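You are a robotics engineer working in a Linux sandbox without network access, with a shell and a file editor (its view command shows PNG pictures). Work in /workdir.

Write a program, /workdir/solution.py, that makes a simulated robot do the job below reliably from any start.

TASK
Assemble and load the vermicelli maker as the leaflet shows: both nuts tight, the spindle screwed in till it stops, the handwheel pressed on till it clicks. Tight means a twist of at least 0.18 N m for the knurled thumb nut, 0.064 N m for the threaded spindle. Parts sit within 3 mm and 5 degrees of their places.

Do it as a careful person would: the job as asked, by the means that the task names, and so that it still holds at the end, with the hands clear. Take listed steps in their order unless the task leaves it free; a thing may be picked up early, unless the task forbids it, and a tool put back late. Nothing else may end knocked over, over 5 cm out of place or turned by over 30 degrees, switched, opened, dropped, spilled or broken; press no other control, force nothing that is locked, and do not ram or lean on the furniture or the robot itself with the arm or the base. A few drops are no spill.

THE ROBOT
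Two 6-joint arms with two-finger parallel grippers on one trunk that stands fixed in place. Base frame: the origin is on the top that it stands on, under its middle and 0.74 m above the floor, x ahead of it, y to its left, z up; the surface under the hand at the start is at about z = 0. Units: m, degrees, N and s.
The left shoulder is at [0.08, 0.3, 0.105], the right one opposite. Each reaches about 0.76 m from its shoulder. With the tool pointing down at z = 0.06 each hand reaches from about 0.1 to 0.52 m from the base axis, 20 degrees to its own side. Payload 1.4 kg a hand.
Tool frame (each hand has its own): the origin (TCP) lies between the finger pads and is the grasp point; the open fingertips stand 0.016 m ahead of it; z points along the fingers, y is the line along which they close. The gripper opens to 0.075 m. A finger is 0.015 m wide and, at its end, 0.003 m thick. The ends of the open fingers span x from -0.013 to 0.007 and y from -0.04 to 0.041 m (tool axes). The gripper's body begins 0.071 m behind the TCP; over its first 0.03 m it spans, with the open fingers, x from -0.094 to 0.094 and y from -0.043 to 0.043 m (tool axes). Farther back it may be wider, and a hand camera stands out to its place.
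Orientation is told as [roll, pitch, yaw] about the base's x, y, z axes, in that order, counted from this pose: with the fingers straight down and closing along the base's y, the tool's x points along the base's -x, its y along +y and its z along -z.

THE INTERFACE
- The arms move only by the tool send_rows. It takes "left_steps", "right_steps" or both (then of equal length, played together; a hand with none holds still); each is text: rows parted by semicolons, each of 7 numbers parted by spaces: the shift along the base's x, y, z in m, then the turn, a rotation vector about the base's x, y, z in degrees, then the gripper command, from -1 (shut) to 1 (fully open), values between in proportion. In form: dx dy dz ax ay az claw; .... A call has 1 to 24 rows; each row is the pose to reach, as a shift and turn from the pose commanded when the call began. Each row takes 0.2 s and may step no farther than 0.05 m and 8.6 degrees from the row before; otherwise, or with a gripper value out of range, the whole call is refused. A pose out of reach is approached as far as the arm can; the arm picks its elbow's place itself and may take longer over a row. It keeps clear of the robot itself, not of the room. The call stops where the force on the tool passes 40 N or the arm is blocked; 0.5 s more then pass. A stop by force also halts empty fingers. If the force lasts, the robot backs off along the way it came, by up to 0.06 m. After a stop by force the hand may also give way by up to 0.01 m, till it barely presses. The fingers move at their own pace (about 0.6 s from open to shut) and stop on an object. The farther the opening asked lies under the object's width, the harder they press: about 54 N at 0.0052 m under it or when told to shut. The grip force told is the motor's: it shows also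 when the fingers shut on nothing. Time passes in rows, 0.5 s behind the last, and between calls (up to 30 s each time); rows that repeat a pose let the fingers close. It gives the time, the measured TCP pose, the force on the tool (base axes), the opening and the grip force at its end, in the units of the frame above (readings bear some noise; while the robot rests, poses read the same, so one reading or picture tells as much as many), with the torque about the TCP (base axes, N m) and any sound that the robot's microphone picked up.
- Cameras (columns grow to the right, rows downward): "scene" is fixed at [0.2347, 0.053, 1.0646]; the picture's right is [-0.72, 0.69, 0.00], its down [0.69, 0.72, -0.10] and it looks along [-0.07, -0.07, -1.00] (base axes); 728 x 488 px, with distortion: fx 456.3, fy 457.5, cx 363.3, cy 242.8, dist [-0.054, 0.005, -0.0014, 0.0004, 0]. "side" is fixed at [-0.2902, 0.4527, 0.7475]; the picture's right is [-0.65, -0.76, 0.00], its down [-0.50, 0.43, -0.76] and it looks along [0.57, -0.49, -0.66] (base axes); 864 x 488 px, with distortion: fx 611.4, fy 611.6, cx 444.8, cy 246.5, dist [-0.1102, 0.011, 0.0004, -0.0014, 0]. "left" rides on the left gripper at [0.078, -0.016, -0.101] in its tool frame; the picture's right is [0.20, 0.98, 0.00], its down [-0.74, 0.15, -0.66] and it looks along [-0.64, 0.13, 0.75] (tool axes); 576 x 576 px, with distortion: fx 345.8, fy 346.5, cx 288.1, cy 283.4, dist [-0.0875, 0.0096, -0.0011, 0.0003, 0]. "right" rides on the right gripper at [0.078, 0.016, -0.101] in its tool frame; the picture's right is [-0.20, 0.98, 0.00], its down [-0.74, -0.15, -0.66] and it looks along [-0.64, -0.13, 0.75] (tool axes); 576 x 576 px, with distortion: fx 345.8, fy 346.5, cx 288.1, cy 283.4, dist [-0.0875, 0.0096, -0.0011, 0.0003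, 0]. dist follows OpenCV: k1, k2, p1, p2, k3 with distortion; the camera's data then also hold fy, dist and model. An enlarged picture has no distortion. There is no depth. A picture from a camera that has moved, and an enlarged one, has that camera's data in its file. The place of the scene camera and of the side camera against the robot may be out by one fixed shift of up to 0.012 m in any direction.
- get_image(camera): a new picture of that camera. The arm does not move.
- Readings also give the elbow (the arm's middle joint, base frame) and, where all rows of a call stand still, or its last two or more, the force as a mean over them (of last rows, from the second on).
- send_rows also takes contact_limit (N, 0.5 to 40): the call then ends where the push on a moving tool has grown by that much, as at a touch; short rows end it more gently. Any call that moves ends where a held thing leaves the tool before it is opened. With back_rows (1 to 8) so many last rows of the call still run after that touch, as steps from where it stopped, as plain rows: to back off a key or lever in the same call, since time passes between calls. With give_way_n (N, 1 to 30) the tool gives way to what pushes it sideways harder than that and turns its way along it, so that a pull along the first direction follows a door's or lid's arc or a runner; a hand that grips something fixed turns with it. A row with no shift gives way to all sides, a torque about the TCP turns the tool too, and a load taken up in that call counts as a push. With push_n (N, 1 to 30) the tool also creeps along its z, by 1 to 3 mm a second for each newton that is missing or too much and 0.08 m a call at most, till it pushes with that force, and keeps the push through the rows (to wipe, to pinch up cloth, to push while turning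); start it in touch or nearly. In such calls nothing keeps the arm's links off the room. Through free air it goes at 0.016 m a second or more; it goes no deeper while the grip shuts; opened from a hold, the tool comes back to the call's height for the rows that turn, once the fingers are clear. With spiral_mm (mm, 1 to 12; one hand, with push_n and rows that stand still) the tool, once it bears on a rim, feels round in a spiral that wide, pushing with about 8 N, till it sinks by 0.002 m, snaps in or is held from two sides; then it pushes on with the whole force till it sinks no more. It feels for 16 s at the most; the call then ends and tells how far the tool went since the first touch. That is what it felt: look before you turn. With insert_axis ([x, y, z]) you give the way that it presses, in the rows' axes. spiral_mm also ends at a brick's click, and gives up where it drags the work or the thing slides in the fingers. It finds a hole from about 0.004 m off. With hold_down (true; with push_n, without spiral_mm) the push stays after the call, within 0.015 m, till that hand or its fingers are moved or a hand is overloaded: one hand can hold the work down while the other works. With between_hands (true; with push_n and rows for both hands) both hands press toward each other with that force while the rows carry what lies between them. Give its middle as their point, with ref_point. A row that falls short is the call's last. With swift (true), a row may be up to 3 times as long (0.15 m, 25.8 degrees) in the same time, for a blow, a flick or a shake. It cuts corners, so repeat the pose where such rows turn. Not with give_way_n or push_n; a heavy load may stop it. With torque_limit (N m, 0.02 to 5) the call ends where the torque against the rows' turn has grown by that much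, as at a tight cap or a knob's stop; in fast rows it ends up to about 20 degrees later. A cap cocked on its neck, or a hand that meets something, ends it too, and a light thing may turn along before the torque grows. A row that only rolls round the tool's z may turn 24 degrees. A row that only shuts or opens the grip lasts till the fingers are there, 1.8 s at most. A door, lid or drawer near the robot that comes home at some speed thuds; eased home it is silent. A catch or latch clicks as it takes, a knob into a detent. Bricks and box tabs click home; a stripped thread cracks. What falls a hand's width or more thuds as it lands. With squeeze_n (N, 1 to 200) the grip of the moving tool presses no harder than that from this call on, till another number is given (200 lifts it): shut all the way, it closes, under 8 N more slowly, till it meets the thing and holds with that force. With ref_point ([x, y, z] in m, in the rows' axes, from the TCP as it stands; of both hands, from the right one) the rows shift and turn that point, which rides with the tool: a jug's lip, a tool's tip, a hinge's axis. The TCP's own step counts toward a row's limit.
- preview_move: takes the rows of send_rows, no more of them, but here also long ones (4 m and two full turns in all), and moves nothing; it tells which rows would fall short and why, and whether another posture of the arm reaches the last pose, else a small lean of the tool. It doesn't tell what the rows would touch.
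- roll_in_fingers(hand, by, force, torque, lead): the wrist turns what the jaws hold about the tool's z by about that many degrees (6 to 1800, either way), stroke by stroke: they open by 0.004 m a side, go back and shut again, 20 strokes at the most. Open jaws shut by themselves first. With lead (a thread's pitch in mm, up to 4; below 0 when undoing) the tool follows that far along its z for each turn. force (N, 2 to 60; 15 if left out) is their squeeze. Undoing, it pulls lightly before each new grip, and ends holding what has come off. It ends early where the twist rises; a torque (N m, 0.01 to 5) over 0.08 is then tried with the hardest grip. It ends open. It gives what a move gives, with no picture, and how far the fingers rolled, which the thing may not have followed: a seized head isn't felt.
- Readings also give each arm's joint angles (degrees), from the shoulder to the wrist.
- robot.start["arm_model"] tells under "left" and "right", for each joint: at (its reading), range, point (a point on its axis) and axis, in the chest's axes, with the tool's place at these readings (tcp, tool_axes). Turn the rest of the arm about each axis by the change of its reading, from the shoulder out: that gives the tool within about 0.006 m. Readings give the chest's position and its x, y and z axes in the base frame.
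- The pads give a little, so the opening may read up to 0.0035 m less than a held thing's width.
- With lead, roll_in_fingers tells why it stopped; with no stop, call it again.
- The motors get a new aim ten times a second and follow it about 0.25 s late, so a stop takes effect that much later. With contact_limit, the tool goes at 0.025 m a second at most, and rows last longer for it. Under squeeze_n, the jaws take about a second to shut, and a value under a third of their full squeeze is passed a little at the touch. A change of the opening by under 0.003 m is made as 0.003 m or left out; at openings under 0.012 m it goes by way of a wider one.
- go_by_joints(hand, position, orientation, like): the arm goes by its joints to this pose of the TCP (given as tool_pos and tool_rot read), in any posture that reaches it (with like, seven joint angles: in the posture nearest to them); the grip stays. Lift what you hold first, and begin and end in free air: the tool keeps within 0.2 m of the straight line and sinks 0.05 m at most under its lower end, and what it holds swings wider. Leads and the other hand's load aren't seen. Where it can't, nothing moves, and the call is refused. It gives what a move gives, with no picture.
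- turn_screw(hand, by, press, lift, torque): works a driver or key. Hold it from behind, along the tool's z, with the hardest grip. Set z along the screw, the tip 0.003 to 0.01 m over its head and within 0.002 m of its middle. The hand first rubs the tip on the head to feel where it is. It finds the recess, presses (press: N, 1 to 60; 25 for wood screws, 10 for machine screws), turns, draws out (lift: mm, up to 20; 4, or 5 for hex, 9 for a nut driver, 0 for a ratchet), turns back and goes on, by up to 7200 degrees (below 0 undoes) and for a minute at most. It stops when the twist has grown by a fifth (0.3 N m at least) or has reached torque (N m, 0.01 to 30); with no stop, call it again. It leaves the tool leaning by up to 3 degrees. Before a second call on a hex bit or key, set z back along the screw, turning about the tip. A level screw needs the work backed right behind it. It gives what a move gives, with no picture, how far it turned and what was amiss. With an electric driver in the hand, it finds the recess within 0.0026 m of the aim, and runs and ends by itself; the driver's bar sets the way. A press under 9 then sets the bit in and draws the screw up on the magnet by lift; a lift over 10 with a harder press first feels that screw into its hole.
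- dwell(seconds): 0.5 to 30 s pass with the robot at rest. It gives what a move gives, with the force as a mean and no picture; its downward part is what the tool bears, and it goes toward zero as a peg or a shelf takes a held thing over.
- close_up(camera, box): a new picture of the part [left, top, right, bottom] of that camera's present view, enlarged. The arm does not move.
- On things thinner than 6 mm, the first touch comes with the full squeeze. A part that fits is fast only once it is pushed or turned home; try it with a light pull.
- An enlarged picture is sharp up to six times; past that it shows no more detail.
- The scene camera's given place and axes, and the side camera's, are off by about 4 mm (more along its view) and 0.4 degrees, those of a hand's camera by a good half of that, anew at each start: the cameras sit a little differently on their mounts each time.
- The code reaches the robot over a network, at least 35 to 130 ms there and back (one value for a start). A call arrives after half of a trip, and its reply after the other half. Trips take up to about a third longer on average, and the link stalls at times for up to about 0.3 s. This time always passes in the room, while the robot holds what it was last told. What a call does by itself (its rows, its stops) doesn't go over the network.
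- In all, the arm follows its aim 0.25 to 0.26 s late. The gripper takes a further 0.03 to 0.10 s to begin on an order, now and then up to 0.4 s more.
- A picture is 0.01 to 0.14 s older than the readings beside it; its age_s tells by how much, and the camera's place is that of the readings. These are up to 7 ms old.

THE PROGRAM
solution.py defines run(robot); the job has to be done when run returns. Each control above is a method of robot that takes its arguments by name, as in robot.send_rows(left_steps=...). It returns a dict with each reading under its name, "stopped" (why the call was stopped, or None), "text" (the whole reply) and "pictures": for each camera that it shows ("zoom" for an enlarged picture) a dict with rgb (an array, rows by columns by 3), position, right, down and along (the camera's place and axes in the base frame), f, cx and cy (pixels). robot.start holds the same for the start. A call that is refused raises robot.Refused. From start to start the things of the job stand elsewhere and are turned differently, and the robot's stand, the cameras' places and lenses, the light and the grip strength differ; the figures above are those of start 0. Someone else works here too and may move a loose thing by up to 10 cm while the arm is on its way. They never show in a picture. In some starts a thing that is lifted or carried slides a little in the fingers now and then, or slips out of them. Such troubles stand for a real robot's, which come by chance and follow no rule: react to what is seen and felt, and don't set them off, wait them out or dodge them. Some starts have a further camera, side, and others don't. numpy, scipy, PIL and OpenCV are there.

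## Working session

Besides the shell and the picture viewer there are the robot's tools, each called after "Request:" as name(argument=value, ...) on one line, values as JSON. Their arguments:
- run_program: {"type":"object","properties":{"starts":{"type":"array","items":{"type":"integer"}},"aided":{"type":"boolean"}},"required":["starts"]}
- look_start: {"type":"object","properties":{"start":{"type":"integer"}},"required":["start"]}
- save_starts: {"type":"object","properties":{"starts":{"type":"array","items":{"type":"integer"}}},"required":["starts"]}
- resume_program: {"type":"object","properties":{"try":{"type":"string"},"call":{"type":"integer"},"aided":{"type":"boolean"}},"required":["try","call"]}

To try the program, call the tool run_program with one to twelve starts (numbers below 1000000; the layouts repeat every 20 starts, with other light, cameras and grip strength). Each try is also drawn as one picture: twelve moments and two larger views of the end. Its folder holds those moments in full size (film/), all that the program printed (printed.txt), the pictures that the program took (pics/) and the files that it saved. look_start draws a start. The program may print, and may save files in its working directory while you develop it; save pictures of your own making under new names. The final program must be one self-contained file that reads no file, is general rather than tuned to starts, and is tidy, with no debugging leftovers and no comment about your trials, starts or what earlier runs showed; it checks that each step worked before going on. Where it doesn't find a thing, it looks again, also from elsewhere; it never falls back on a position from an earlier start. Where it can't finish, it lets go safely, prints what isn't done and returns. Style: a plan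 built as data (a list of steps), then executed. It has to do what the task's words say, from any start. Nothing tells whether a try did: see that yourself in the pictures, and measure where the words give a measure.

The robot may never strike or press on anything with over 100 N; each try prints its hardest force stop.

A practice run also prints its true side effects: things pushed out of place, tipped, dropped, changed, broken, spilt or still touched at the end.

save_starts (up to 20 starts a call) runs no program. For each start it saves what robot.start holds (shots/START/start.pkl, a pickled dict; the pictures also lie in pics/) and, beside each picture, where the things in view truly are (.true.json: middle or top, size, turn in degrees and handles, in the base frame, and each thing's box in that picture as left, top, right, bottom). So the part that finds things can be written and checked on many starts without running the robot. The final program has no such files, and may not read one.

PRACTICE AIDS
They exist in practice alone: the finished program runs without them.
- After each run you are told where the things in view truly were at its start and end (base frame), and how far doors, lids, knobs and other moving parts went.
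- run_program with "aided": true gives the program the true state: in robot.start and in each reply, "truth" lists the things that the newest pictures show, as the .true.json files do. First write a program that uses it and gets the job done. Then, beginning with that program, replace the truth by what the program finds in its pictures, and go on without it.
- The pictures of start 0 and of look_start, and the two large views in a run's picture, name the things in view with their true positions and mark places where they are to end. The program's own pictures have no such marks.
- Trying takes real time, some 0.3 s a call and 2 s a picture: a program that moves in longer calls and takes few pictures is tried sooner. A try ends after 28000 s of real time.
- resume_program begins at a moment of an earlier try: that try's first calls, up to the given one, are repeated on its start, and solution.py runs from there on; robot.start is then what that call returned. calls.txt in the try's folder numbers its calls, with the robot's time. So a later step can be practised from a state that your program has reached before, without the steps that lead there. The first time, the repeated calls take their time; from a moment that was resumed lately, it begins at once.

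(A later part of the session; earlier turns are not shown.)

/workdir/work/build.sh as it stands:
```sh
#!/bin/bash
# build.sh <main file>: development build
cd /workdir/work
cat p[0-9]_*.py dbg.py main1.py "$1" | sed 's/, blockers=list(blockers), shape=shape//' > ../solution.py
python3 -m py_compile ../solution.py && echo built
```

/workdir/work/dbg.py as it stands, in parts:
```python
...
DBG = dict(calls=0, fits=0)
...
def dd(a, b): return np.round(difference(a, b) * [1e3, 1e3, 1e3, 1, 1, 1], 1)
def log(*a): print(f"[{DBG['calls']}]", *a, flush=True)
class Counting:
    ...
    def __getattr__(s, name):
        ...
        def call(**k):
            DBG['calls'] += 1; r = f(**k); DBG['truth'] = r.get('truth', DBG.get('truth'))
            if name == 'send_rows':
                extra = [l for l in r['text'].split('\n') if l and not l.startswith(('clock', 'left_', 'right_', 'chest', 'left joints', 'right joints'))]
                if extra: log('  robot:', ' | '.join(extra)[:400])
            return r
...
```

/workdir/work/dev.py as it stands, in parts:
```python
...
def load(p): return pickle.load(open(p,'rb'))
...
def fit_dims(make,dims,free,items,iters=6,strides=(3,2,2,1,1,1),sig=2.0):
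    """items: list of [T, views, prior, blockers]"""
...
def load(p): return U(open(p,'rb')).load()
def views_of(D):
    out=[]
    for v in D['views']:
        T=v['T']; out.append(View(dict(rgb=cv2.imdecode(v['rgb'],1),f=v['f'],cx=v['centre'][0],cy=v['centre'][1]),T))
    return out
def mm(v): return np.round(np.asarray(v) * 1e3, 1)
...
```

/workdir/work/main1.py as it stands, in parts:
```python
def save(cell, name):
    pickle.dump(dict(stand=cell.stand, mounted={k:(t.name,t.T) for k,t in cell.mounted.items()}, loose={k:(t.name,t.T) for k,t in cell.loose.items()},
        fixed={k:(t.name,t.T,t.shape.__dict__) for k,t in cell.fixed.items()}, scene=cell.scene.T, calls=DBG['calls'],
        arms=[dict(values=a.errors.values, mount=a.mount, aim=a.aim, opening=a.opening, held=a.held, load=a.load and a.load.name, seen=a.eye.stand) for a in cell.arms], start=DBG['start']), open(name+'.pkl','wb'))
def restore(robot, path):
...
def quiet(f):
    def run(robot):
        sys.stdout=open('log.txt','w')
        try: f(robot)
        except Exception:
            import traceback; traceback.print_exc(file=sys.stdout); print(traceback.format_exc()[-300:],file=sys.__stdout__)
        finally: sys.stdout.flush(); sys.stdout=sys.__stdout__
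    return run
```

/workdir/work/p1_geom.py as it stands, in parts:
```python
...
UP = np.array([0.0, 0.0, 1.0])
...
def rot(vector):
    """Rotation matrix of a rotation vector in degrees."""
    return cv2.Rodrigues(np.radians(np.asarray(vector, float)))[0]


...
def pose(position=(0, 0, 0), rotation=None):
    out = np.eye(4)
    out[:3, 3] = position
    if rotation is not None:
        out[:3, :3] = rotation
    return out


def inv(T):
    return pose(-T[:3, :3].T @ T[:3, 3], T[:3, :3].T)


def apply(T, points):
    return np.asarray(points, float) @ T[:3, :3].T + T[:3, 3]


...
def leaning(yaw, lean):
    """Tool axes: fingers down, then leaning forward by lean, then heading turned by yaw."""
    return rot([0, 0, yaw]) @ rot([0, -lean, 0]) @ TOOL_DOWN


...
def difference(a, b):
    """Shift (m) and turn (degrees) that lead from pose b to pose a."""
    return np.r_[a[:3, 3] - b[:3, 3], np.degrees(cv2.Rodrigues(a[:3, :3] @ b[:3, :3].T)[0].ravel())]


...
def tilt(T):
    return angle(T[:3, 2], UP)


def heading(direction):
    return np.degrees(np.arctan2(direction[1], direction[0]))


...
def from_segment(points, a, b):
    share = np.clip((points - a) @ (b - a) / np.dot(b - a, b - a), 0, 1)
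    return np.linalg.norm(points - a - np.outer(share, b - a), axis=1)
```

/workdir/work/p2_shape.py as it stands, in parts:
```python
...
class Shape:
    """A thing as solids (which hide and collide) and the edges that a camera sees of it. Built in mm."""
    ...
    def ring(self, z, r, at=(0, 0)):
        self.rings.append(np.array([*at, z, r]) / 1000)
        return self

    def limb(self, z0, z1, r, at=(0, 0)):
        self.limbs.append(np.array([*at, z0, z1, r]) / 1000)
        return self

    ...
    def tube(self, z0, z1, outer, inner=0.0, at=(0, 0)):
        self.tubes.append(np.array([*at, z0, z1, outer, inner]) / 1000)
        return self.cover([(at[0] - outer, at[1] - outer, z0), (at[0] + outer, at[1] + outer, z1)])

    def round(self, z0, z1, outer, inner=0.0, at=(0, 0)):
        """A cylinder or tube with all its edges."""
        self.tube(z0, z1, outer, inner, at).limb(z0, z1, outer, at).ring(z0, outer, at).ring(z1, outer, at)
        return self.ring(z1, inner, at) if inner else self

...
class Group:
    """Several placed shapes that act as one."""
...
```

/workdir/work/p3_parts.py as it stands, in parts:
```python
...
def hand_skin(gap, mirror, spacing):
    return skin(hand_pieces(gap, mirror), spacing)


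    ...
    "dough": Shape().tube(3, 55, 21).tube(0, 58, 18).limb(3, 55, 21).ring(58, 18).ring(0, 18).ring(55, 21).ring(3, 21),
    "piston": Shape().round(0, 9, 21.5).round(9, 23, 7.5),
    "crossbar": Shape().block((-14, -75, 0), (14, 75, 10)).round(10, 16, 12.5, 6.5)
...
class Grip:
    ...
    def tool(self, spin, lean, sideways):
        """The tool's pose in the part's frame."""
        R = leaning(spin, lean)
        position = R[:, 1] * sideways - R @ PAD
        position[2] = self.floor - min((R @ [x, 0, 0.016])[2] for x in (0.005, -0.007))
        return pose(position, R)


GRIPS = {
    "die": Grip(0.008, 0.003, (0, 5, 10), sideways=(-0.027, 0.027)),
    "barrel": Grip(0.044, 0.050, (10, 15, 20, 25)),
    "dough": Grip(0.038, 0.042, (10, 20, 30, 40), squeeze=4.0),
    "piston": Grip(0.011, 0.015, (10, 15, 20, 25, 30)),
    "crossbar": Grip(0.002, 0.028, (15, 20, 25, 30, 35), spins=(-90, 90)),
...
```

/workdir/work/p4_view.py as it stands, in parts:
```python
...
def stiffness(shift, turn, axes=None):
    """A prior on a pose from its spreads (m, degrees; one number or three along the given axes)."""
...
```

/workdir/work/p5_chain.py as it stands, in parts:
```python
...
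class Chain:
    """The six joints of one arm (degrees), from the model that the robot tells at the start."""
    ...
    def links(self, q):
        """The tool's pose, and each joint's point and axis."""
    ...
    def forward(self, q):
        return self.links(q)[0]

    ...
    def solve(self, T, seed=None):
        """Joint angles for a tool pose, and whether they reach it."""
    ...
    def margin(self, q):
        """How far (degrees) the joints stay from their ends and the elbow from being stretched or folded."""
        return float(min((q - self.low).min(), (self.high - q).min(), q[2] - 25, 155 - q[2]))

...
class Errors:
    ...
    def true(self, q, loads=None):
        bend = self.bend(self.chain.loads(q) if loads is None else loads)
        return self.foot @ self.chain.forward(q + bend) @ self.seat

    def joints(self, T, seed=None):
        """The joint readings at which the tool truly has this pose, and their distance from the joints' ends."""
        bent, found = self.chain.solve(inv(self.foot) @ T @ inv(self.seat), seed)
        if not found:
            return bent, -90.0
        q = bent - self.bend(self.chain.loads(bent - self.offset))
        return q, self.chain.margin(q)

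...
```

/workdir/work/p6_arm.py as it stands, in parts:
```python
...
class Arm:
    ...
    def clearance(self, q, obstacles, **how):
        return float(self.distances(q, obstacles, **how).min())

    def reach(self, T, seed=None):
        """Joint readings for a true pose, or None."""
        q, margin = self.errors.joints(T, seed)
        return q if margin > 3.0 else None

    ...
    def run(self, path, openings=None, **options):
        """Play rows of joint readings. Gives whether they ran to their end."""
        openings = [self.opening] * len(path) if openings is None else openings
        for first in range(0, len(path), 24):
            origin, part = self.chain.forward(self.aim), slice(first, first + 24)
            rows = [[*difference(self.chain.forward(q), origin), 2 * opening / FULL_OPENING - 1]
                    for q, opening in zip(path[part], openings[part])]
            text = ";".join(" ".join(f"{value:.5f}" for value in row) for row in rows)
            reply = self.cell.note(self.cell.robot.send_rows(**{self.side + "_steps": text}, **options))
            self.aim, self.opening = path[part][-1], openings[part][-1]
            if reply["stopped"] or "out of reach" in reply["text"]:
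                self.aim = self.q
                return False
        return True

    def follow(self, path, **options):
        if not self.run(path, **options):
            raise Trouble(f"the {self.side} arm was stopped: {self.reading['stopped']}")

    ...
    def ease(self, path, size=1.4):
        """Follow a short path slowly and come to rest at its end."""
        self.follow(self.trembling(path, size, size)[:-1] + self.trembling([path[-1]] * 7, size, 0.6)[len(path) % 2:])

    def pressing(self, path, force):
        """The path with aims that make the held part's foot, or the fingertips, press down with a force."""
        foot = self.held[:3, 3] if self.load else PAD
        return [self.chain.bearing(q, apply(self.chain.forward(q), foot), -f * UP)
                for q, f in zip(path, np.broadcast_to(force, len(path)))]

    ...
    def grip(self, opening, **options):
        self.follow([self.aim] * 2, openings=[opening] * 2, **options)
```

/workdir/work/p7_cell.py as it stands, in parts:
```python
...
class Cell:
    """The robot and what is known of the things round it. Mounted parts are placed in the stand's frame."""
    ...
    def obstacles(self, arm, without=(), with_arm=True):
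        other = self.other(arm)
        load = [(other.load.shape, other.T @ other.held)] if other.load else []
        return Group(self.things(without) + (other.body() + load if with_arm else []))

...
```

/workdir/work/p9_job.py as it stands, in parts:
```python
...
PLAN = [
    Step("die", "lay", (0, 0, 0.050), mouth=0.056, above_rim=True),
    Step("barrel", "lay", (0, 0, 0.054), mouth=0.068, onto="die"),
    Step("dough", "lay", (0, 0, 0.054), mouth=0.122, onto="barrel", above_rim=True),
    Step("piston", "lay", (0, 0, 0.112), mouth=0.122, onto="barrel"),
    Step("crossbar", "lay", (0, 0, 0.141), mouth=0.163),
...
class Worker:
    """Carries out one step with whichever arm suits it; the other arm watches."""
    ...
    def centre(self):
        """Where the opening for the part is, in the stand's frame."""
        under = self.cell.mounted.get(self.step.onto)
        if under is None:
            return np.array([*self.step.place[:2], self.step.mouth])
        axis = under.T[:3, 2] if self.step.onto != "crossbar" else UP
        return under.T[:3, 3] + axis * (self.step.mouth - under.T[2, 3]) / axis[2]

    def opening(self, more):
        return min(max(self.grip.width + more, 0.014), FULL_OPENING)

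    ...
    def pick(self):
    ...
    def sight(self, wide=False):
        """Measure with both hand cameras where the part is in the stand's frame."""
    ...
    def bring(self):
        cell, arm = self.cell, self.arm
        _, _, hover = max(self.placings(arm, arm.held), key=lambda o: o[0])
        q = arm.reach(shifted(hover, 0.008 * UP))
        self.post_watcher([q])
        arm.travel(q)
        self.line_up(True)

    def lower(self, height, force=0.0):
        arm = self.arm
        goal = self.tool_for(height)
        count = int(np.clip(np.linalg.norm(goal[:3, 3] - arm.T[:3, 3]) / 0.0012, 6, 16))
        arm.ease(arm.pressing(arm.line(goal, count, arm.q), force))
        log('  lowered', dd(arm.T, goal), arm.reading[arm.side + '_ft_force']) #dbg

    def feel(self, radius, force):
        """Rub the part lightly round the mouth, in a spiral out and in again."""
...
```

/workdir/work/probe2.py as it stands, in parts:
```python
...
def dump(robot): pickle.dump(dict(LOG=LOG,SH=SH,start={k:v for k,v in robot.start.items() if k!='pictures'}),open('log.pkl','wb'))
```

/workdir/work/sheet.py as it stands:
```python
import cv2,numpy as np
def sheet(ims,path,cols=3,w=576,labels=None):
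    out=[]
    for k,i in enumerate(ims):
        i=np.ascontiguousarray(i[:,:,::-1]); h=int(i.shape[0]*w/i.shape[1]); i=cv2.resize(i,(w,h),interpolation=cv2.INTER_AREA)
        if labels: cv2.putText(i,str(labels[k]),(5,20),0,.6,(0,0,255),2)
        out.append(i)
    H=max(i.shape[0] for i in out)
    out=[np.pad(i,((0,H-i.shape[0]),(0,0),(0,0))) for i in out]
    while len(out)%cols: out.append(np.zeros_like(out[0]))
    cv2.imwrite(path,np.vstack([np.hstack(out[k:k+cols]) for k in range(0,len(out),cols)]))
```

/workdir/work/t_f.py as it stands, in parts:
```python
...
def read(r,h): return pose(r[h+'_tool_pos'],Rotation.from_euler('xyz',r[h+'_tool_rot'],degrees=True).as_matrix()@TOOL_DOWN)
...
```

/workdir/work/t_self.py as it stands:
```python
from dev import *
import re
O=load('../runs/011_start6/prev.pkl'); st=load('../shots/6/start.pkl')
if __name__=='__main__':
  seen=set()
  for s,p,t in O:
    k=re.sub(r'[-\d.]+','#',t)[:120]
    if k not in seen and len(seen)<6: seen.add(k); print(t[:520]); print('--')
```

View /workdir/work/a.png

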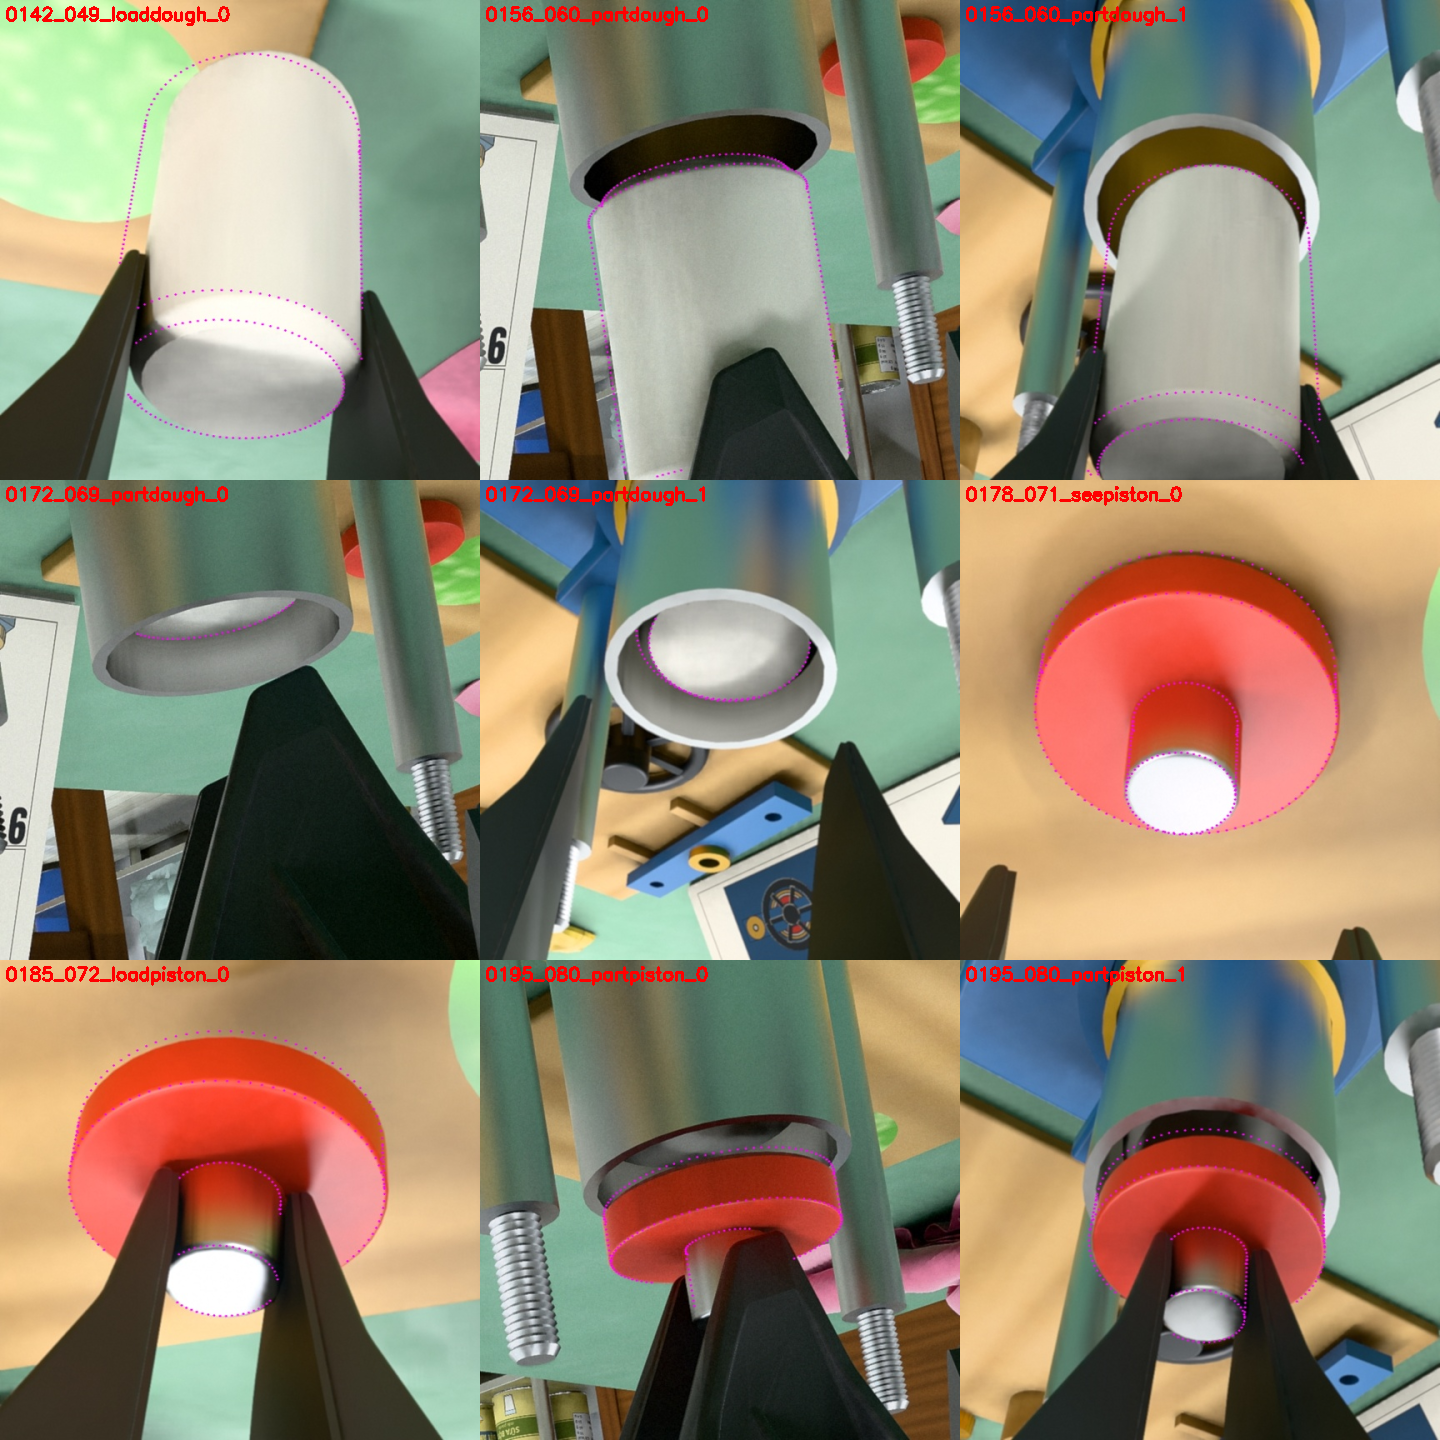

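```bash
cd /workdir/work; python3 - <<'E'
from dev import *
items=[]
d='../runs/015_start6/fits/'
for f in sorted(glob.glob(d+'*seepiston*.pkl')+glob.glob(d+'*loadpiston*.pkl')+glob.glob(d+'019*partpiston*.pkl')):
    D=load(f); T=D['T'].copy(); bl=[]
    if 'see' in f: T[2,3]=.008
    items.append([T,views_of(D),stiffness((.005,.005,.0007 if 'see' in f else .003),1.5),bl])
def make(r,c,h,rs,H,ct,rb): return Shape().tube(c,h,r).tube(0,h,rb).limb(c,h,r).ring(h,r).ring(c,r).ring(0,rb).tube(h,H-ct,rs).limb(h,H-ct,rs).ring(h,rs).ring(H,rs-ct).ring(H-ct,rs)
fit_dims(make,dict(r=21.5,c=1.5,h=9,rs=7.5,H=23,ct=.7,rb=20),['r','c','h','rs','H','ct'],items)
print([mm(i[0][:3,3]) for i in items])
st=load('../shots/6/start.pkl')
ch=Chain(st,'right'); print(ch.low,ch.high)
for z,kind,leans in ((.151,'nut',(0,10,15,20,25,30,35,45)),(.163,'nut',(0,10,15,20,25,30,35,45)),(.135,'spindle',(15,20,25,30,35,40,50)),(.157,'spindle',(15,20,25,30,35,40,50))):
  print(kind,z,leans)
  for p in ((.21,-.163),(.21,-.05),(.26,-.1),(.31,-.013),(.31,.045),(.21,.045)):
    out=[]
    for lean in leans:
        ok=[]
        for spin in range(-180,180,5):
            T=pose([*p,z])@GRIPS[kind].tool(spin,lean,0)
            q,f=ch.solve(T); ok.append(f and ch.margin(q)>3)
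        s=''.join('1' if o else '0' for o in ok*2); out.append(5*min(72,max(len(x) for x in s.split('0'))))
    print('  ',p,out)
E
```

```text
{'r': '21.34+-0.02', 'c': '1.41+-0.05', 'h': '9.03+-0.04', 'rs': '7.53+-0.02', 'H': '23.05+-0.05', 'ct': '0.36+-0.03'} [0.72, 0.62, 0.6, 0.52, 0.52]
[array([325.2, 158.5,   9.8]), array([325.4, 157.8,   8.9]), array([324. , 159.2,  36.2]), array([  0.6,   4.5, 136. ]), array([  0.3,   1.6, 126. ])]
[-148.  -88.    2.  -88.    2. -118.] [173. 118. 175.  88. 178. 118.]
nut 0.151 (0, 10, 15, 20, 25, 30, 35, 45)
   (0.21, -0.163) [0, 140, 140, 140, 140, 140, 130, 125]
   (0.21, -0.05) [0, 155, 160, 160, 160, 155, 155, 150]
   (0.26, -0.1) [0, 155, 165, 160, 155, 155, 155, 145]
   (0.31, -0.013) [0, 65, 120, 135, 145, 145, 150, 150]
   (0.31, 0.045) [0, 0, 55, 105, 125, 135, 140, 145]
   (0.21, 0.045) [0, 80, 125, 140, 145, 150, 150, 150]
nut 0.163 (0, 10, 15, 20, 25, 30, 35, 45)
   (0.21, -0.163) [0, 100, 120, 130, 130, 130, 130, 120]
   (0.21, -0.05) [0, 125, 140, 145, 145, 145, 145, 145]
   (0.26, -0.1) [0, 125, 135, 145, 145, 145, 145, 145]
   (0.31, -0.013) [0, 0, 95, 120, 135, 140, 145, 145]
   (0.31, 0.045) [0, 0, 0, 85, 115, 125, 135, 140]
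   (0.21, 0.045) [0, 0, 100, 125, 135, 140, 140, 145]
spindle 0.135 (15, 20, 25, 30, 35, 40, 50)
   (0.21, -0.163) [20, 70, 90, 100, 100, 100, 100]
   (0.21, -0.05) [65, 100, 115, 120, 125, 125, 130]
   (0.26, -0.1) [65, 95, 115, 125, 125, 125, 125]
   (0.31, -0.013) [0, 70, 100, 115, 125, 130, 135]
   (0.31, 0.045) [0, 0, 70, 95, 115, 120, 130]
   (0.21, 0.045) [0, 70, 100, 115, 125, 130, 135]
spindle 0.157 (15, 20, 25, 30, 35, 40, 50)
   (0.21, -0.163) [0, 0, 60, 80, 85, 90, 90]
   (0.21, -0.05) [0, 55, 85, 105, 110, 115, 120]
   (0.26, -0.1) [0, 55, 85, 105, 105, 115, 115]
   (0.31, -0.013) [0, 0, 70, 95, 110, 115, 125]
   (0.31, 0.045) [0, 0, 10, 75, 95, 110, 125]
   (0.21, 0.045) [0, 0, 70, 95, 110, 120, 125]
```

```bash
cd /workdir/work; cat > ed.py <<'E'
def sub(f,a,b,n=1):
    s=open(f).read(); assert s.count(a)>=1,(f,a); open(f,'w').write(s.replace(a,b,n))
def cut(f,a,b,new):
    s=open(f).read(); i=s.index(a); j=s.index(b,i+1) if b else len(s); open(f,'w').write(s[:i]+new+s[j:])
E
python3 - <<'E'
from ed import *
sub('p3_parts.py','''Shape().round(0, 9, 21.5).round(9, 23, 7.5)''','''Shape().round(1.5, 9, 21.4).tube(0, 9, 19.9).ring(0, 19.9).round(9, 23, 7.5)''')
sub('dbg.py','''print(f"[{DBG['calls']}]", *a, flush=True)''','''print(f"[{DBG['calls']} {DBG.get('clock',0):.0f}s]", *a, flush=True)''')
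sub('dbg.py','''DBG['calls'] += 1; r = f(**k); ''','''DBG['calls'] += 1; t0 = time.time(); r = f(**k); DBG['wall ' + name] = DBG.get('wall ' + name, 0) + time.time() - t0; DBG['n ' + name] = DBG.get('n ' + name, 0) + 1; DBG['clock'] = r.get('clock', DBG.get('clock', 0)); ''')
sub('main1.py','''        finally: sys''','''        finally: print({k: round(v) for k, v in DBG.items() if k[:2] in ('n ', 'wa')}, 'cpu', round(time.process_time())); sys''')
E
cat > m_c.py <<'E'
def at(w,spin,z):
    return w.cell.stand @ pose([*w.centre[:2], z], rot([0,0,spin])) @ inv(w.arm.held)
def span(w,zs):
    arm=w.arm; obstacles=w.cell.obstacles(arm,without=[w.part]); s0=heading((inv(w.cell.stand)@arm.T@arm.held)[:3,0]); ends=[]
    for d in (5,-5):
        s=s0
        while abs(s-s0)<100:
            qs=[arm.reach(at(w,s+d,z)) for z in zs]
            if any(q is None or arm.chain.margin(q)<5 or arm.clearance(q,obstacles,gap=w.opening(.012),loaded=False)<.005 for q in qs): break
            s+=d
        ends.append(s)
    return s0,ends
def arc(w,a,b,z0,z1,step=7):
    n=int(abs(a-b)/step)+1; q=w.arm.q; out=[]
    for k in range(n+1):
        q=w.arm.errors.joints(at(w,a+(b-a)*k/n,z0+(z1-z0)*k/n),q)[0]; out.append(q)
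    return out
def tell(w,tag):
    arm=w.arm; T=inv(w.cell.stand)@arm.T@arm.held
    log(tag,'foot',mm(T[:3,3]-w.centre),'spin',round(heading(T[:3,0])),'tilt',round(tilt(T),1),'F',arm.reading[arm.side+'_ft_force'],'M',arm.reading[arm.side+'_moment'],'gap',mm(arm.gap))
@quiet
def run(robot):
    robot=Counting(robot); cell=restore(robot,'/workdir/runs/015_start6/end.pkl'); step=PLAN[5]
    w=Worker(cell,step); w.pick(); w.bring(); arm=w.arm; save(cell,'hover')
    w.lower(step.mouth-.003); tell(w,'lowered'); w.sight()
    w.feel(.002,2.0); tell(w,'felt'); w.sight(); save(cell,'felt')
    s0,(hi,lo)=span(w,(.151,.163)); log('span',s0,hi,lo); z=w.height
    arm.follow(arm.pressing(arc(w,s0,hi,z,z),2.0)); tell(w,'back')
    arm.follow(arm.pressing(arc(w,hi,lo,z,z),2.0)); tell(w,'fwd'); w.sight(); z=w.height
    arm.ease(arm.pressing([arm.q]*4,-2.0)); tell(w,'pull'); 
    arm.ease(arm.pressing(arc(w,lo,lo,z,z)*2,0.0)); tell(w,'rest')
    for k in range(6):
        arm.grip(w.opening(.012)); arm.follow(arc(w,lo,hi,z,z)); tell(w,'returned'); arm.grip(0.0,squeeze_n=15)
        arm.follow(arm.pressing(arc(w,hi,lo,z,z-.0005),1.0)); tell(w,'fwd')
        if k%2: z=w.sight().T[2,3]
    save(cell,'end')
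E
./build.sh m_c.py
```

```text
built
```

Request:
resume_program(try="015_start6", call=248, aided=true)

```text
start 6: the program ran to its end; ended at 485 s after 9 calls; force stops 0; side effects: none; picture: runs/016_start6/film.png
truly, at the start (base frame, m): brass noodle die middle [0.2, 0.122, 0.017], turned 10.0 degrees; press barrel middle [0.184, 0.263, 0.042], turned 37.0 degrees; roll of rice dough middle [0.308, 0.266, 0.037], turned 167.0 degrees; press piston middle [0.327, 0.156, 0.02], turned -119.0 degrees; press crossbar middle [0.379, -0.255, 0.024], turned 94.0 degrees; knurled thumb nut middle [0.176, -0.295, 0.016], turned -74.0 degrees; knurled thumb nut middle [0.231, -0.398, 0.009], turned 3.0 degrees; threaded spindle middle [0.27, -0.35, 0.055], turned -90.0 degrees; press handwheel middle [0.287, -0.214, 0.021], turned 4.0 degrees; pink napkin middle [0.333, 0.398, 0.019], its own corners [[0.314, 0.342, 0.001], [0.227, 0.374, 0.017], [0.283, 0.443, 0.001], [0.459, 0.348, 0.006]], 26% lying open; spindle board middle [0.275, -0.275, 0.019], turned -90.0 degrees; barrel board middle [0.275, 0.165, 0.004], turned -90.0 degrees; vermicelli maker leaflet middle [0.521, -0.126, 0.133], turned -89.0 degrees; yellow t-shirt middle [0.341, -0.517, 0.032], its own corners (two of the hem, then the upper outer ends) [[0.239, -0.544, 0.002], [0.328, -0.559, 0.001], [0.414, -0.589, 0.003], [0.303, -0.424, 0.001]], the middle of its top edge [0.437, -0.483, 0.009], 23% lying open; vermicelli maker stand middle [0.21, -0.055, 0.082], turned -90.0 degrees
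truly, at the end (base frame, m): brass noodle die middle [0.211, -0.055, 0.059], turned 1.0 degrees; press barrel middle [0.334, 0.03, 0.025], turned 81.0 degrees; roll of rice dough middle [0.328, -0.196, 0.029], turned -148.0 degrees; press piston middle [0.211, -0.057, 0.066], turned -157.0 degrees; press crossbar middle [0.21, -0.056, 0.149], turned 90.0 degrees; knurled thumb nut middle [0.176, -0.295, 0.016], turned -74.0 degrees; knurled thumb nut middle [0.231, -0.398, 0.009], turned 4.0 degrees; threaded spindle middle [0.27, -0.35, 0.055], turned -90.0 degrees; press handwheel middle [0.29, -0.248, 0.021], turned -7.0 degrees; spindle board middle [0.275, -0.275, 0.019], turned -90.0 degrees; vermicelli maker stand middle [0.21, -0.055, 0.082], turned -90.0 degrees; yellow t-shirt middle [0.341, -0.517, 0.032], its own corners (two of the hem, then the upper outer ends) [[0.239, -0.544, 0.002], [0.328, -0.559, 0.001], [0.414, -0.589, 0.003], [0.303, -0.424, 0.001]], the middle of its top edge [0.437, -0.483, 0.009], 23% lying open; pink napkin middle [0.333, 0.398, 0.019], its own corners [[0.314, 0.342, 0.001], [0.227, 0.374, 0.017], [0.283, 0.443, 0.001], [0.459, 0.348, 0.006]], 26% lying open; barrel board middle [0.275, 0.165, 0.004], turned -90.0 degrees; vermicelli maker leaflet middle [0.521, -0.126, 0.133], turned -89.0 degrees
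 self.follow(way + self.trembling([way[-1]] * 16, 1.9, 0.6))
    ~~~~~~~~~~~^^^^^^^^^^^^^^^^^^^^^^^^^^^^^^^^^^^^^^^^^^^^^^^^
  File "solution.py", line 852, in follow
    raise Trouble(f"the {self.side} arm was stopped: {self.reading['stopped']}")
<run_path>.Trouble: the right arm was stopped: None
```

```bash
cd /workdir/runs; cat 016_start6/log.txt | cut -c1-250 | grep -v "near"; tail -2 015_start6/calls.txt
```

```text
[249 468s]   hold right 20 0.0 9.2 11.5
[249 468s]   hold right 25 0.0 9.0 11.6
[249 468s]   hold right 30 0.0 8.5 11.5
[249 468s]   hold right 35 0.0 6.2 11.5
[253 477s]   see nut 0.77 189 [-1.6 -2.2  0.   0.7 -1.3  0. ] z 9.1 tilt 0.4
[255 478s]   see nut 0.7 205 [ 0.9  0.3 -0.1 -0.  -0.3  0. ] z 9.0 tilt 0.2
[257 485s]   robot: right hand out of reach, approached as far as the arm can: row 11 (row 11: the arm would meet the robot's body; short by 0.005 m and 2.0 degrees)
Traceback (most recent call last):
  File "solution.py", line 1399, in run
    try: f(robot)
         ~^^^^^^^
  File "solution.py", line 1427, in run
    w=Worker(cell,step); w.pick(); w.bring(); arm=w.arm; save(cell,'hover')
                         ~~~~~~^^
  File "solution.py", line 1195, in pick
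    arm.settle(tool @ pose([0, 0, -0.025]), within=0.002)
    ~~~~~~~~~~^^^^^^^^^^^^^^^^^^^^^^^^^^^^^^^^^^^^^^^^^^^
  File "solution.py", line 880, in settle
    self.follow(way + self.trembling([way[-1]] * 16, 1.9, 0.6))
    ~~~~~~~~~~~^^^^^^^^^^^^^^^^^^^^^^^^^^^^^^^^^^^^^^^^^^^^^^^^
  File "solution.py", line 852, in follow
    raise Trouble(f"the {self.side} arm was stopped: {self.reading['stopped']}")
<run_path>.Trouble: the right arm was stopped: None
{'wall dwell': 2, 'n dwell': 1, 'wall send_rows': 29, 'n send_rows': 6, 'wall close_up': 1, 'n close_up': 2} cpu 2
247 465.4 s close_up
248 465.6 s close_up
```

```bash
cd /workdir/work; cat >> dev.py <<'E'
def log(*a): print(*a)
def keep(*a,**k): pass
DBG={}
exec(open('/workdir/work/main1.py').read())
def offline(path):
    D=load(path)
    class R:
        start=D['start']
        def dwell(s,**k): return s.start
    return restore(R(),path)
E
python3 - <<'E'
from dev import *
cell=offline('../runs/015_start6/end.pkl'); w=Worker(cell,PLAN[5]); w.part=min((t for t in cell.loose.values() if t.kind=='nut'),key=lambda t:tilt(t.T)); arm=cell.arms[1]
obs=cell.obstacles(arm,without=[w.part],with_arm=False)
def own(q):
    T,j=arm.errors.true(q),arm.chain.links(q)[1]; P=apply(T,hand_skin(50,1,10))
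    return mm([(from_segment(P,j[1],j[2])-.04).min(),(from_segment(P,j[0]-.06*UP,j[0]+.04*UP)-.052).min()])
for lean in (0,10,20,30):
  for spin in range(-180,180,30):
    T=w.part.T@w.grip.tool(spin,lean,0); q=arm.reach(T); q2=arm.reach(T@pose([0,0,-.025]))
    if q is not None and q2 is not None: print(lean,spin,q2.round(),own(q),own(q2),mm(arm.clearance(q,obs,gap=.05)))
print(arm.errors.values.round(1))
E
cat t_self2.py; ls ../runs/009_start6 ../runs/011_start6
```

```text
0 -120 [-14. -37. 146.  74.  91. 106.] [-8.1 -2. ] [-7.7 -0.9] -8.1
0 -90 [-14. -31. 144.  70.  91.  75.] [11.8 16.3] [10.3 17.5] 9.6
0 -60 [-10. -25. 141.  67.  91.  49.] [10.5 17. ] [10.  17.9] -5.7
0 -30 [ -4. -22. 139.  65.  91.  25.] [24.7 21.4] [29.2 32.9] 7.3
0 0 [  3. -20. 138.  65.  91.   2.] [-28.4 -20.5] [-21.2   1.1] -28.4
0 30 [ 10. -21. 139.  65.  90. -20.] [-22.2 -19.4] [-19.    1.8] -22.2
0 60 [ 17. -24. 140.  67.  90. -44.] [13.2 19.7] [12.6 20.6] 9.9
0 90 [ 22. -28. 143.  69.  90. -69.] [12.8 16.3] [10.8 17.3] 9.6
0 120 [ 23. -34. 145.  73.  90. -97.] [-2.1  4. ] [-0.9  6.8] -2.1
10 -90 [  1. -32. 143.  72. 101.  90.] [10.1 16.4] [10.7 18.4] 9.6
10 -60 [  1. -33. 143.  67. 100.  60.] [ 4.7 10.7] [ 2.1 10.1] 4.7
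10 -30 [  2. -33. 144.  64.  96.  31.] [18.7 18.7] [15.  21.2] 9.8
10 0 [  4. -33. 144.  62.  91.   3.] [-29.5 -39.7] [-28.3 -19.4] -39.7
10 30 [  6. -33. 144.  63.  86. -25.] [-24.8 -29.2] [-18.2 -12.8] -29.2
10 60 [  7. -32. 143.  66.  82. -53.] [ 5.3 11.4] [ 2.3 10.3] 5.3
10 90 [  8. -32. 143.  71.  81. -83.] [11.2 16.3] [10.1 17.6] 9.8
10 120 [   8.  -31.  143.   75.   81. -113.] [-2.2  4.7] [2.3 7.6] -2.2
20 -90 [ 16. -28. 142.  75. 109. 107.] [ 9.8 16.7] [12.5 20. ] 9.7
20 -60 [ 16. -36. 145.  69. 110.  75.] [2.  6.2] [-2.4  5.4] 2.0
20 60 [ -7. -38. 146.  68.  73. -66.] [0.6 4.6] [-5.9  2. ] 0.6
20 90 [ -8. -30. 143.  74.  71. -99.] [10.2 16.4] [10.8 18.6] 9.8
30 -60 [ 33. -35. 146.  73. 119.  93.] [3.4 3.9] [-3.3  4. ] 3.4
[ 0.1  0.7 -2.1 -1.  -0.   0.7 -0.   0.1  0.3 -0.1  0.   0.   0.   0.  -0.  -0.   0.   0.   0.5  0.2 -0.7  0.2  0.   0.  -6.8 -1.8 -0.4 -0.  -0.7  0. ]
from t_self import *
import re
rows=[]
for s,p,t in O:
    ch=Chain(st,s); m=re.search(r'short: row (\d+)',t); first=int(m.group(1)) if m else 9
    if m and 'body' not in t: print(t[:150]); continue
    for k,q in enumerate(p[:first],1):
        T,J,A=ch.links(q); P=apply(T,hand_skin(75,1 if s=='right' else -1,10))
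        def seg(a,b,P):
            u=np.clip((P-a)@(b-a)/((b-a)@(b-a)),0,1); return np.linalg.norm(P-a-u[:,None]*(b-a),axis=1).min()
        rows.append((k==first,seg(ch.base*[1,1,0],ch.base*[1,1,0]+[0,0,.105],P),seg(J[1],J[2],P),seg(J[2],J[3],P),seg(np.zeros(3),np.array([0,0,.15]),P),q[2],q[3],q[5]))
R=np.array(rows,float); bad=R[R[:,0]==1]; ok=R[R[:,0]==0]
print(len(bad),len(ok)); print((bad[np.argsort(np.minimum(bad[:,1],bad[:,2]))][:,1:]*[1e3,1e3,1e3,1e3,1,1,1]).round(0)[-22:])
for j in (1,2,3,4): print(j,np.sort(ok[:,j])[:8].round(3))
../runs/009_start6:
film
film.png
pics
printed.txt
solution.py

../runs/011_start6:
calls.txt
film
film.png
log.txt
prev.pkl
printed.txt
solution.py
```

```bash
cd /workdir/runs; grep -rhi "out of reach" --include=*.txt . | cut -c1-330 | sort | uniq | head -20
```

```text
[147]   robot: left hand out of reach, approached as far as the arm can: row 5 (row 5: the arm would meet the robot's body; short by 0.005 m and 0.0 degrees)
[257 485s]   robot: right hand out of reach, approached as far as the arm can: row 11 (row 11: the arm would meet the robot's body; short by 0.005 m and 2.0 degrees)
dict_keys(['stopped', 'text', 'clock', 'left_tool_pos', 'left_tool_rot', 'left_ft_force', 'left_moment', 'left_finger_gap', 'left_grasp_force', 'left_joint angles', 'left_elbow', 'right_tool_pos', 'right_tool_rot', 'right_ft_force', 'right_moment', 'right_finger_gap', 'right_grasp_force', 'right_joint angles', 'right_elbow', 'ri
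right hand out of reach, approached as far as the arm can: row 1 (row 1: joint 4 at its end (1 is at the shoulder); short by 0.004 m and 0.0 degrees)
right hand out of reach, approached as far as the arm can: row 1 (row 1: joint 6 at its end (1 is at the shoulder); short by 0.0 m and 8.0 degrees)
right hand out of reach, approached as far as the arm can: row 4 (row 4: joint 6 at its end (1 is at the shoulder); short by 0.0 m and 4.0 degrees)
```

```bash
cd /workdir/work; python3 - <<'E'
from ed import *
sub('p6_arm.py','''            if reply["stopped"] or "out of reach" in reply["text"]:
''','''            behind = np.linalg.norm(difference(self.chain.forward(self.aim), self.read) * ([1] * 3 + [0.003] * 3))
            if reply["stopped"] or ("out of reach" in reply["text"] and behind > 0.012):
''')
sub('m_c.py',"step=PLAN[5]\n","step=PLAN[5]\n    for k in ('barrel','dough','piston'): del cell.mounted[k]\n")
E
./build.sh m_c.py
```

```text
built
```

Request:
resume_program(try="015_start6", call=248, aided=true)

```text
start 6: the program ran to its end; ended at 492 s after 11 calls; force stops 0; side effects: none; picture: runs/017_start6/film.png
truly, at the start (base frame, m): brass noodle die middle [0.2, 0.122, 0.017], turned 10.0 degrees; press barrel middle [0.184, 0.263, 0.042], turned 37.0 degrees; roll of rice dough middle [0.308, 0.266, 0.037], turned 167.0 degrees; press piston middle [0.327, 0.156, 0.02], turned -119.0 degrees; press crossbar middle [0.379, -0.255, 0.024], turned 94.0 degrees; knurled thumb nut middle [0.176, -0.295, 0.016], turned -74.0 degrees; knurled thumb nut middle [0.231, -0.398, 0.009], turned 3.0 degrees; threaded spindle middle [0.27, -0.35, 0.055], turned -90.0 degrees; press handwheel middle [0.287, -0.214, 0.021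], turned 4.0 degrees; pink napkin middle [0.333, 0.398, 0.019], its own corners [[0.314, 0.342, 0.001], [0.227, 0.374, 0.017], [0.283, 0.443, 0.001], [0.459, 0.348, 0.006]], 26% lying open; spindle board middle [0.275, -0.275, 0.019], turned -90.0 degrees; barrel board middle [0.275, 0.165, 0.004], turned -90.0 degrees; vermicelli maker leaflet middle [0.521, -0.126, 0.133], turned -89.0 degrees; yellow t-shirt middle [0.341, -0.517, 0.032], its own corners (two of the hem, then the upper outer ends) [[0.239, -0.544, 0.002], [0.328, -0.559, 0.001], [0.414, -0.589, 0.003], [0.303, -0.424, 0.001]], the middle of its top edge [0.437, -0.483, 0.009], 23% lying open; vermicelli maker stand middle [0.21, -0.055, 0.082], turned -90.0 degrees
truly, at the end (base frame, m): brass noodle die middle [0.211, -0.055, 0.059], turned 1.0 degrees; press barrel middle [0.334, 0.03, 0.025], turned 81.0 degrees; roll of rice dough middle [0.328, -0.196, 0.029], turned -148.0 degrees; press piston middle [0.211, -0.057, 0.066], turned -157.0 degrees; press crossbar middle [0.21, -0.056, 0.149], turned 90.0 degrees; knurled thumb nut middle [0.176, -0.295, 0.016], turned -74.0 degrees; knurled thumb nut middle [0.231, -0.398, 0.009], turned 4.0 degrees; threaded spindle middle [0.27, -0.35, 0.055], turned -90.0 degrees; press handwheel middle [0.29, -0.248, 0.021], turned -7.0 degrees; spindle board middle [0.275, -0.275, 0.019], turned -90.0 degrees; vermicelli maker stand middle [0.21, -0.055, 0.082], turned -90.0 degrees; yellow t-shirt middle [0.341, -0.517, 0.032], its own corners (two of the hem, then the upper outer ends) [[0.239, -0.544, 0.002], [0.328, -0.559, 0.001], [0.414, -0.589, 0.003], [0.303, -0.424, 0.001]], the middle of its top edge [0.437, -0.483, 0.009], 23% lying open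; pink napkin middle [0.333, 0.398, 0.019], its own corners [[0.314, 0.342, 0.001], [0.227, 0.374, 0.017], [0.283, 0.443, 0.001], [0.459, 0.348, 0.006]], 26% lying open; barrel board middle [0.275, 0.165, 0.004], turned -90.0 degrees; vermicelli maker leaflet middle [0.521, -0.126, 0.133], turned -89.0 degrees
h) % 2:])
    ~~~~~~~~~~~^^^^^^^^^^^^^^^^^^^^^^^^^^^^^^^^^^^^^^^^^^^^^^^^^^^^^^^^^^^^^^^^^^^^^^^^^^^^^^^^^^^^^^^^^^^^^^^^^^^
  File "solution.py", line 853, in follow
    raise Trouble(f"the {self.side} arm was stopped: {self.reading['stopped']}")
<run_path>.Trouble: the right arm was stopped: None
```

```bash
cd /workdir/runs; cat 017_start6/log.txt | cut -c1-250 | grep -v "near"
```

```text
[249 468s]   hold right 20 0.0 9.2 11.5
[249 468s]   hold right 25 0.0 9.0 11.6
[249 468s]   hold right 30 0.0 8.5 11.5
[249 468s]   hold right 35 0.0 6.2 11.5
[253 477s]   see nut 0.74 187 [-1.6 -2.3  0.1  0.6 -1.4  0. ] z 9.2 tilt 0.4
[255 478s]   see nut 0.69 205 [ 0.8 -0.1  0.   0.1 -0.2  0. ] z 9.2 tilt 0.2
[257 486s]   robot: right hand out of reach, approached as far as the arm can: row 13 (row 13: the arm would meet the robot's body; short by 0.004 m and 2.0 degrees)
[259 492s]   robot: right hand out of reach, approached as far as the arm can: row 4 (row 4: the arm would meet the robot's body; short by 0.007 m and 3.0 degrees)
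Traceback (most recent call last):
  File "solution.py", line 1400, in run
    try: f(robot)
         ~^^^^^^^
  File "solution.py", line 1429, in run
    w=Worker(cell,step); w.pick(); w.bring(); arm=w.arm; save(cell,'hover')
                         ~~~~~~^^
  File "solution.py", line 1197, in pick
    arm.ease(arm.line(tool, 14))
    ~~~~~~~~^^^^^^^^^^^^^^^^^^^^
  File "solution.py", line 869, in ease
    self.follow(self.trembling(path, size, size)[:-1] + self.trembling([path[-1]] * 7, size, 0.6)[len(path) % 2:])
    ~~~~~~~~~~~^^^^^^^^^^^^^^^^^^^^^^^^^^^^^^^^^^^^^^^^^^^^^^^^^^^^^^^^^^^^^^^^^^^^^^^^^^^^^^^^^^^^^^^^^^^^^^^^^^^
  File "solution.py", line 853, in follow
    raise Trouble(f"the {self.side} arm was stopped: {self.reading['stopped']}")
<run_path>.Trouble: the right arm was stopped: None
{'wall dwell': 2, 'n dwell': 1, 'wall send_rows': 31, 'n send_rows': 8, 'wall close_up': 1, 'n close_up': 2} cpu 3
```

```bash
cd /workdir/work; python3 - <<'E'
from ed import *
sub('p6_arm.py','''            behind = np.linalg.norm(difference(self.chain.forward(self.aim), self.read) * ([1] * 3 + [0.003] * 3))
            if reply["stopped"] or ("out of reach" in reply["text"] and behind > 0.012):
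''','''            if reply["stopped"] or "out of reach" in reply["text"]:
''')
E
cp m_c.py m_nut.py
cat > m_d.py <<'E'
@quiet
def run(robot):
    cell=Cell(robot); rng=np.random.default_rng(1); out=[]; t0=time.time()
    while len(out)<700 and time.time()-t0<500:
        arm=cell.arms[len(out)%2]; ch=arm.chain; a=rng.uniform(-70,70); u=rot([0,0,a])[:,0]
        R=leaning(rng.uniform(-180,180),rng.uniform(0,40)); z=rng.choice([rng.uniform(.015,.07),rng.uniform(.015,.2)]); gap=rng.choice([.02,.04,.06,.075])
        qs=[]
        for r in np.linspace(.21,.05,33):
            q,f=ch.solve(pose(ch.base*[1,1,0]+r*u+z*UP,R),qs[-1] if qs else None)
            if not f or min((q-ch.low).min(),(ch.high-q).min())<3: break
            qs.append(q)
        own=[arm.clearance(q,Group([]),gap=gap) for q in qs]
        k=[i for i,o in enumerate(own) if o<.03]
        if not k or k[0]<1 or len(qs)-k[0]<5: continue
        qs=qs[k[0]-1:][:18]
        path=list(np.linspace(arm.q,qs[0],7)[1:-1])+qs
        rows=[[*difference(ch.forward(q),arm.read),2*gap/.075-1] for q in path]
        try: t=robot.preview_move(**{arm.side+'_steps':";".join(" ".join(f"{v:.5f}" for v in r) for r in rows)})['text']
        except robot.Refused as e: t='REFUSED '+str(e)
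        out.append((arm.side,np.array(path),gap,t))
    pickle.dump((robot.start,out),open('prev.pkl','wb')); log(len(out))
E
./build.sh m_d.py
```

```text
built
```

Request:
run_program(starts=[6])

```text
start 6: the program ran to its end; ended at 85 s after 700 calls; force stops 0; side effects: none; picture: runs/018_start6/film.png
truly, at the start (base frame, m): brass noodle die middle [0.2, 0.122, 0.017], turned 10.0 degrees; press barrel middle [0.184, 0.263, 0.042], turned 37.0 degrees; roll of rice dough middle [0.308, 0.266, 0.037], turned 167.0 degrees; press piston middle [0.327, 0.156, 0.02], turned -119.0 degrees; press crossbar middle [0.379, -0.255, 0.024], turned 94.0 degrees; knurled thumb nut middle [0.176, -0.295, 0.016], turned -74.0 degrees; knurled thumb nut middle [0.231, -0.398, 0.009], turned 3.0 degrees; threaded spindle middle [0.27, -0.35, 0.055], turned -90.0 degrees; press handwheel middle [0.287, -0.214, 0.021], turned 4.0 degrees; pink napkin middle [0.333, 0.398, 0.019], its own corners [[0.314, 0.342, 0.001], [0.227, 0.374, 0.017], [0.283, 0.443, 0.001], [0.459, 0.348, 0.006]], 26% lying open; spindle board middle [0.275, -0.275, 0.019], turned -90.0 degrees; barrel board middle [0.275, 0.165, 0.004], turned -90.0 degrees; vermicelli maker leaflet middle [0.521, -0.126, 0.133], turned -89.0 degrees; yellow t-shirt middle [0.341, -0.517, 0.032], its own corners (two of the hem, then the upper outer ends) [[0.239, -0.544, 0.002], [0.328, -0.559, 0.001], [0.414, -0.589, 0.003], [0.303, -0.424, 0.001]], the middle of its top edge [0.437, -0.483, 0.009], 23% lying open; vermicelli maker stand middle [0.21, -0.055, 0.082], turned -90.0 degrees
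truly, at the end (base frame, m): brass noodle die middle [0.2, 0.122, 0.017], turned 10.0 degrees; press barrel middle [0.184, 0.263, 0.042], turned 37.0 degrees; roll of rice dough middle [0.308, 0.266, 0.037], turned 167.0 degrees; press piston middle [0.327, 0.156, 0.02], turned -119.0 degrees; press crossbar middle [0.379, -0.255, 0.024], turned 94.0 degrees; knurled thumb nut middle [0.176, -0.295, 0.016], turned -74.0 degrees; knurled thumb nut middle [0.231, -0.398, 0.009], turned 3.0 degrees; threaded spindle middle [0.27, -0.35, 0.055], turned -90.0 degrees; press handwheel middle [0.287, -0.214, 0.021], turned 4.0 degrees; pink napkin middle [0.333, 0.398, 0.019], its own corners [[0.314, 0.342, 0.001], [0.227, 0.374, 0.017], [0.283, 0.443, 0.001], [0.459, 0.348, 0.006]], 26% lying open; spindle board middle [0.275, -0.275, 0.019], turned -90.0 degrees; barrel board middle [0.275, 0.165, 0.004], turned -90.0 degrees; vermicelli maker leaflet middle [0.521, -0.126, 0.133], turned -89.0 degrees; yellow t-shirt middle [0.341, -0.517, 0.032], its own corners (two of the hem, then the upper outer ends) [[0.239, -0.544, 0.002], [0.328, -0.559, 0.001], [0.414, -0.589, 0.003], [0.303, -0.424, 0.001]], the middle of its top edge [0.437, -0.483, 0.009], 23% lying open; vermicelli maker stand middle [0.21, -0.055, 0.082], turned -90.0 degrees
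```

```bash
cd /workdir/work; cat ../runs/018_start6/log.txt; python3 - <<'E'
from dev import *
import re,collections
st,O=load('../runs/018_start6/prev.pkl')
print(collections.Counter(re.sub(r'[\d.]+','N',o[3])[:230] for o in O).most_common(8))
E
```

```text
[0 0s] 700
{} cpu 40
[('every row is in reach', 47), ("right hand would fall short: row N, N, N, N, N, N, N, N, N, N, N, N (row N: the arm would meet the robot's body; short by N m and N degrees; no clear posture reaches the last pose from here)", 36), ("left hand would fall short: row N, N, N, N, N, N, N, N, N, N, N, N, N (row N: the arm would meet the robot's body; short by N m and N degrees; no clear posture reaches the last pose from here)", 33), ("right hand would fall short: row N, N, N, N, N, N, N, N, N, N, N, N, N (row N: the arm would meet the robot's body; short by N m and N degrees; no clear posture reaches the last pose from here)", 32), ("right hand would fall short: row N, N, N, N, N, N, N, N, N, N, N, N, N, N (row N: the arm would meet the robot's body; short by N m and N degrees; no clear posture reaches the last pose from here)", 31), ("right hand would fall short: row N, N, N, N, N, N, N, N, N, N, N (row N: the arm would meet the robot's body; short by N m and N degrees; no clear posture reaches the last pose from here)", 30), ("left hand would fall short: row N, N, N, N, N, N, N, N, N, N, N, N (row N: the arm would meet the robot's body; short by N m and N degrees; no clear posture reaches the last pose from here)", 29), ("left hand would fall short: row N, N, N, N, N, N, N, N, N, N, N, N, N, N (row N: the arm would meet the robot's body; short by N m and N degrees; no clear posture reaches the last pose from here)", 27)]
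```

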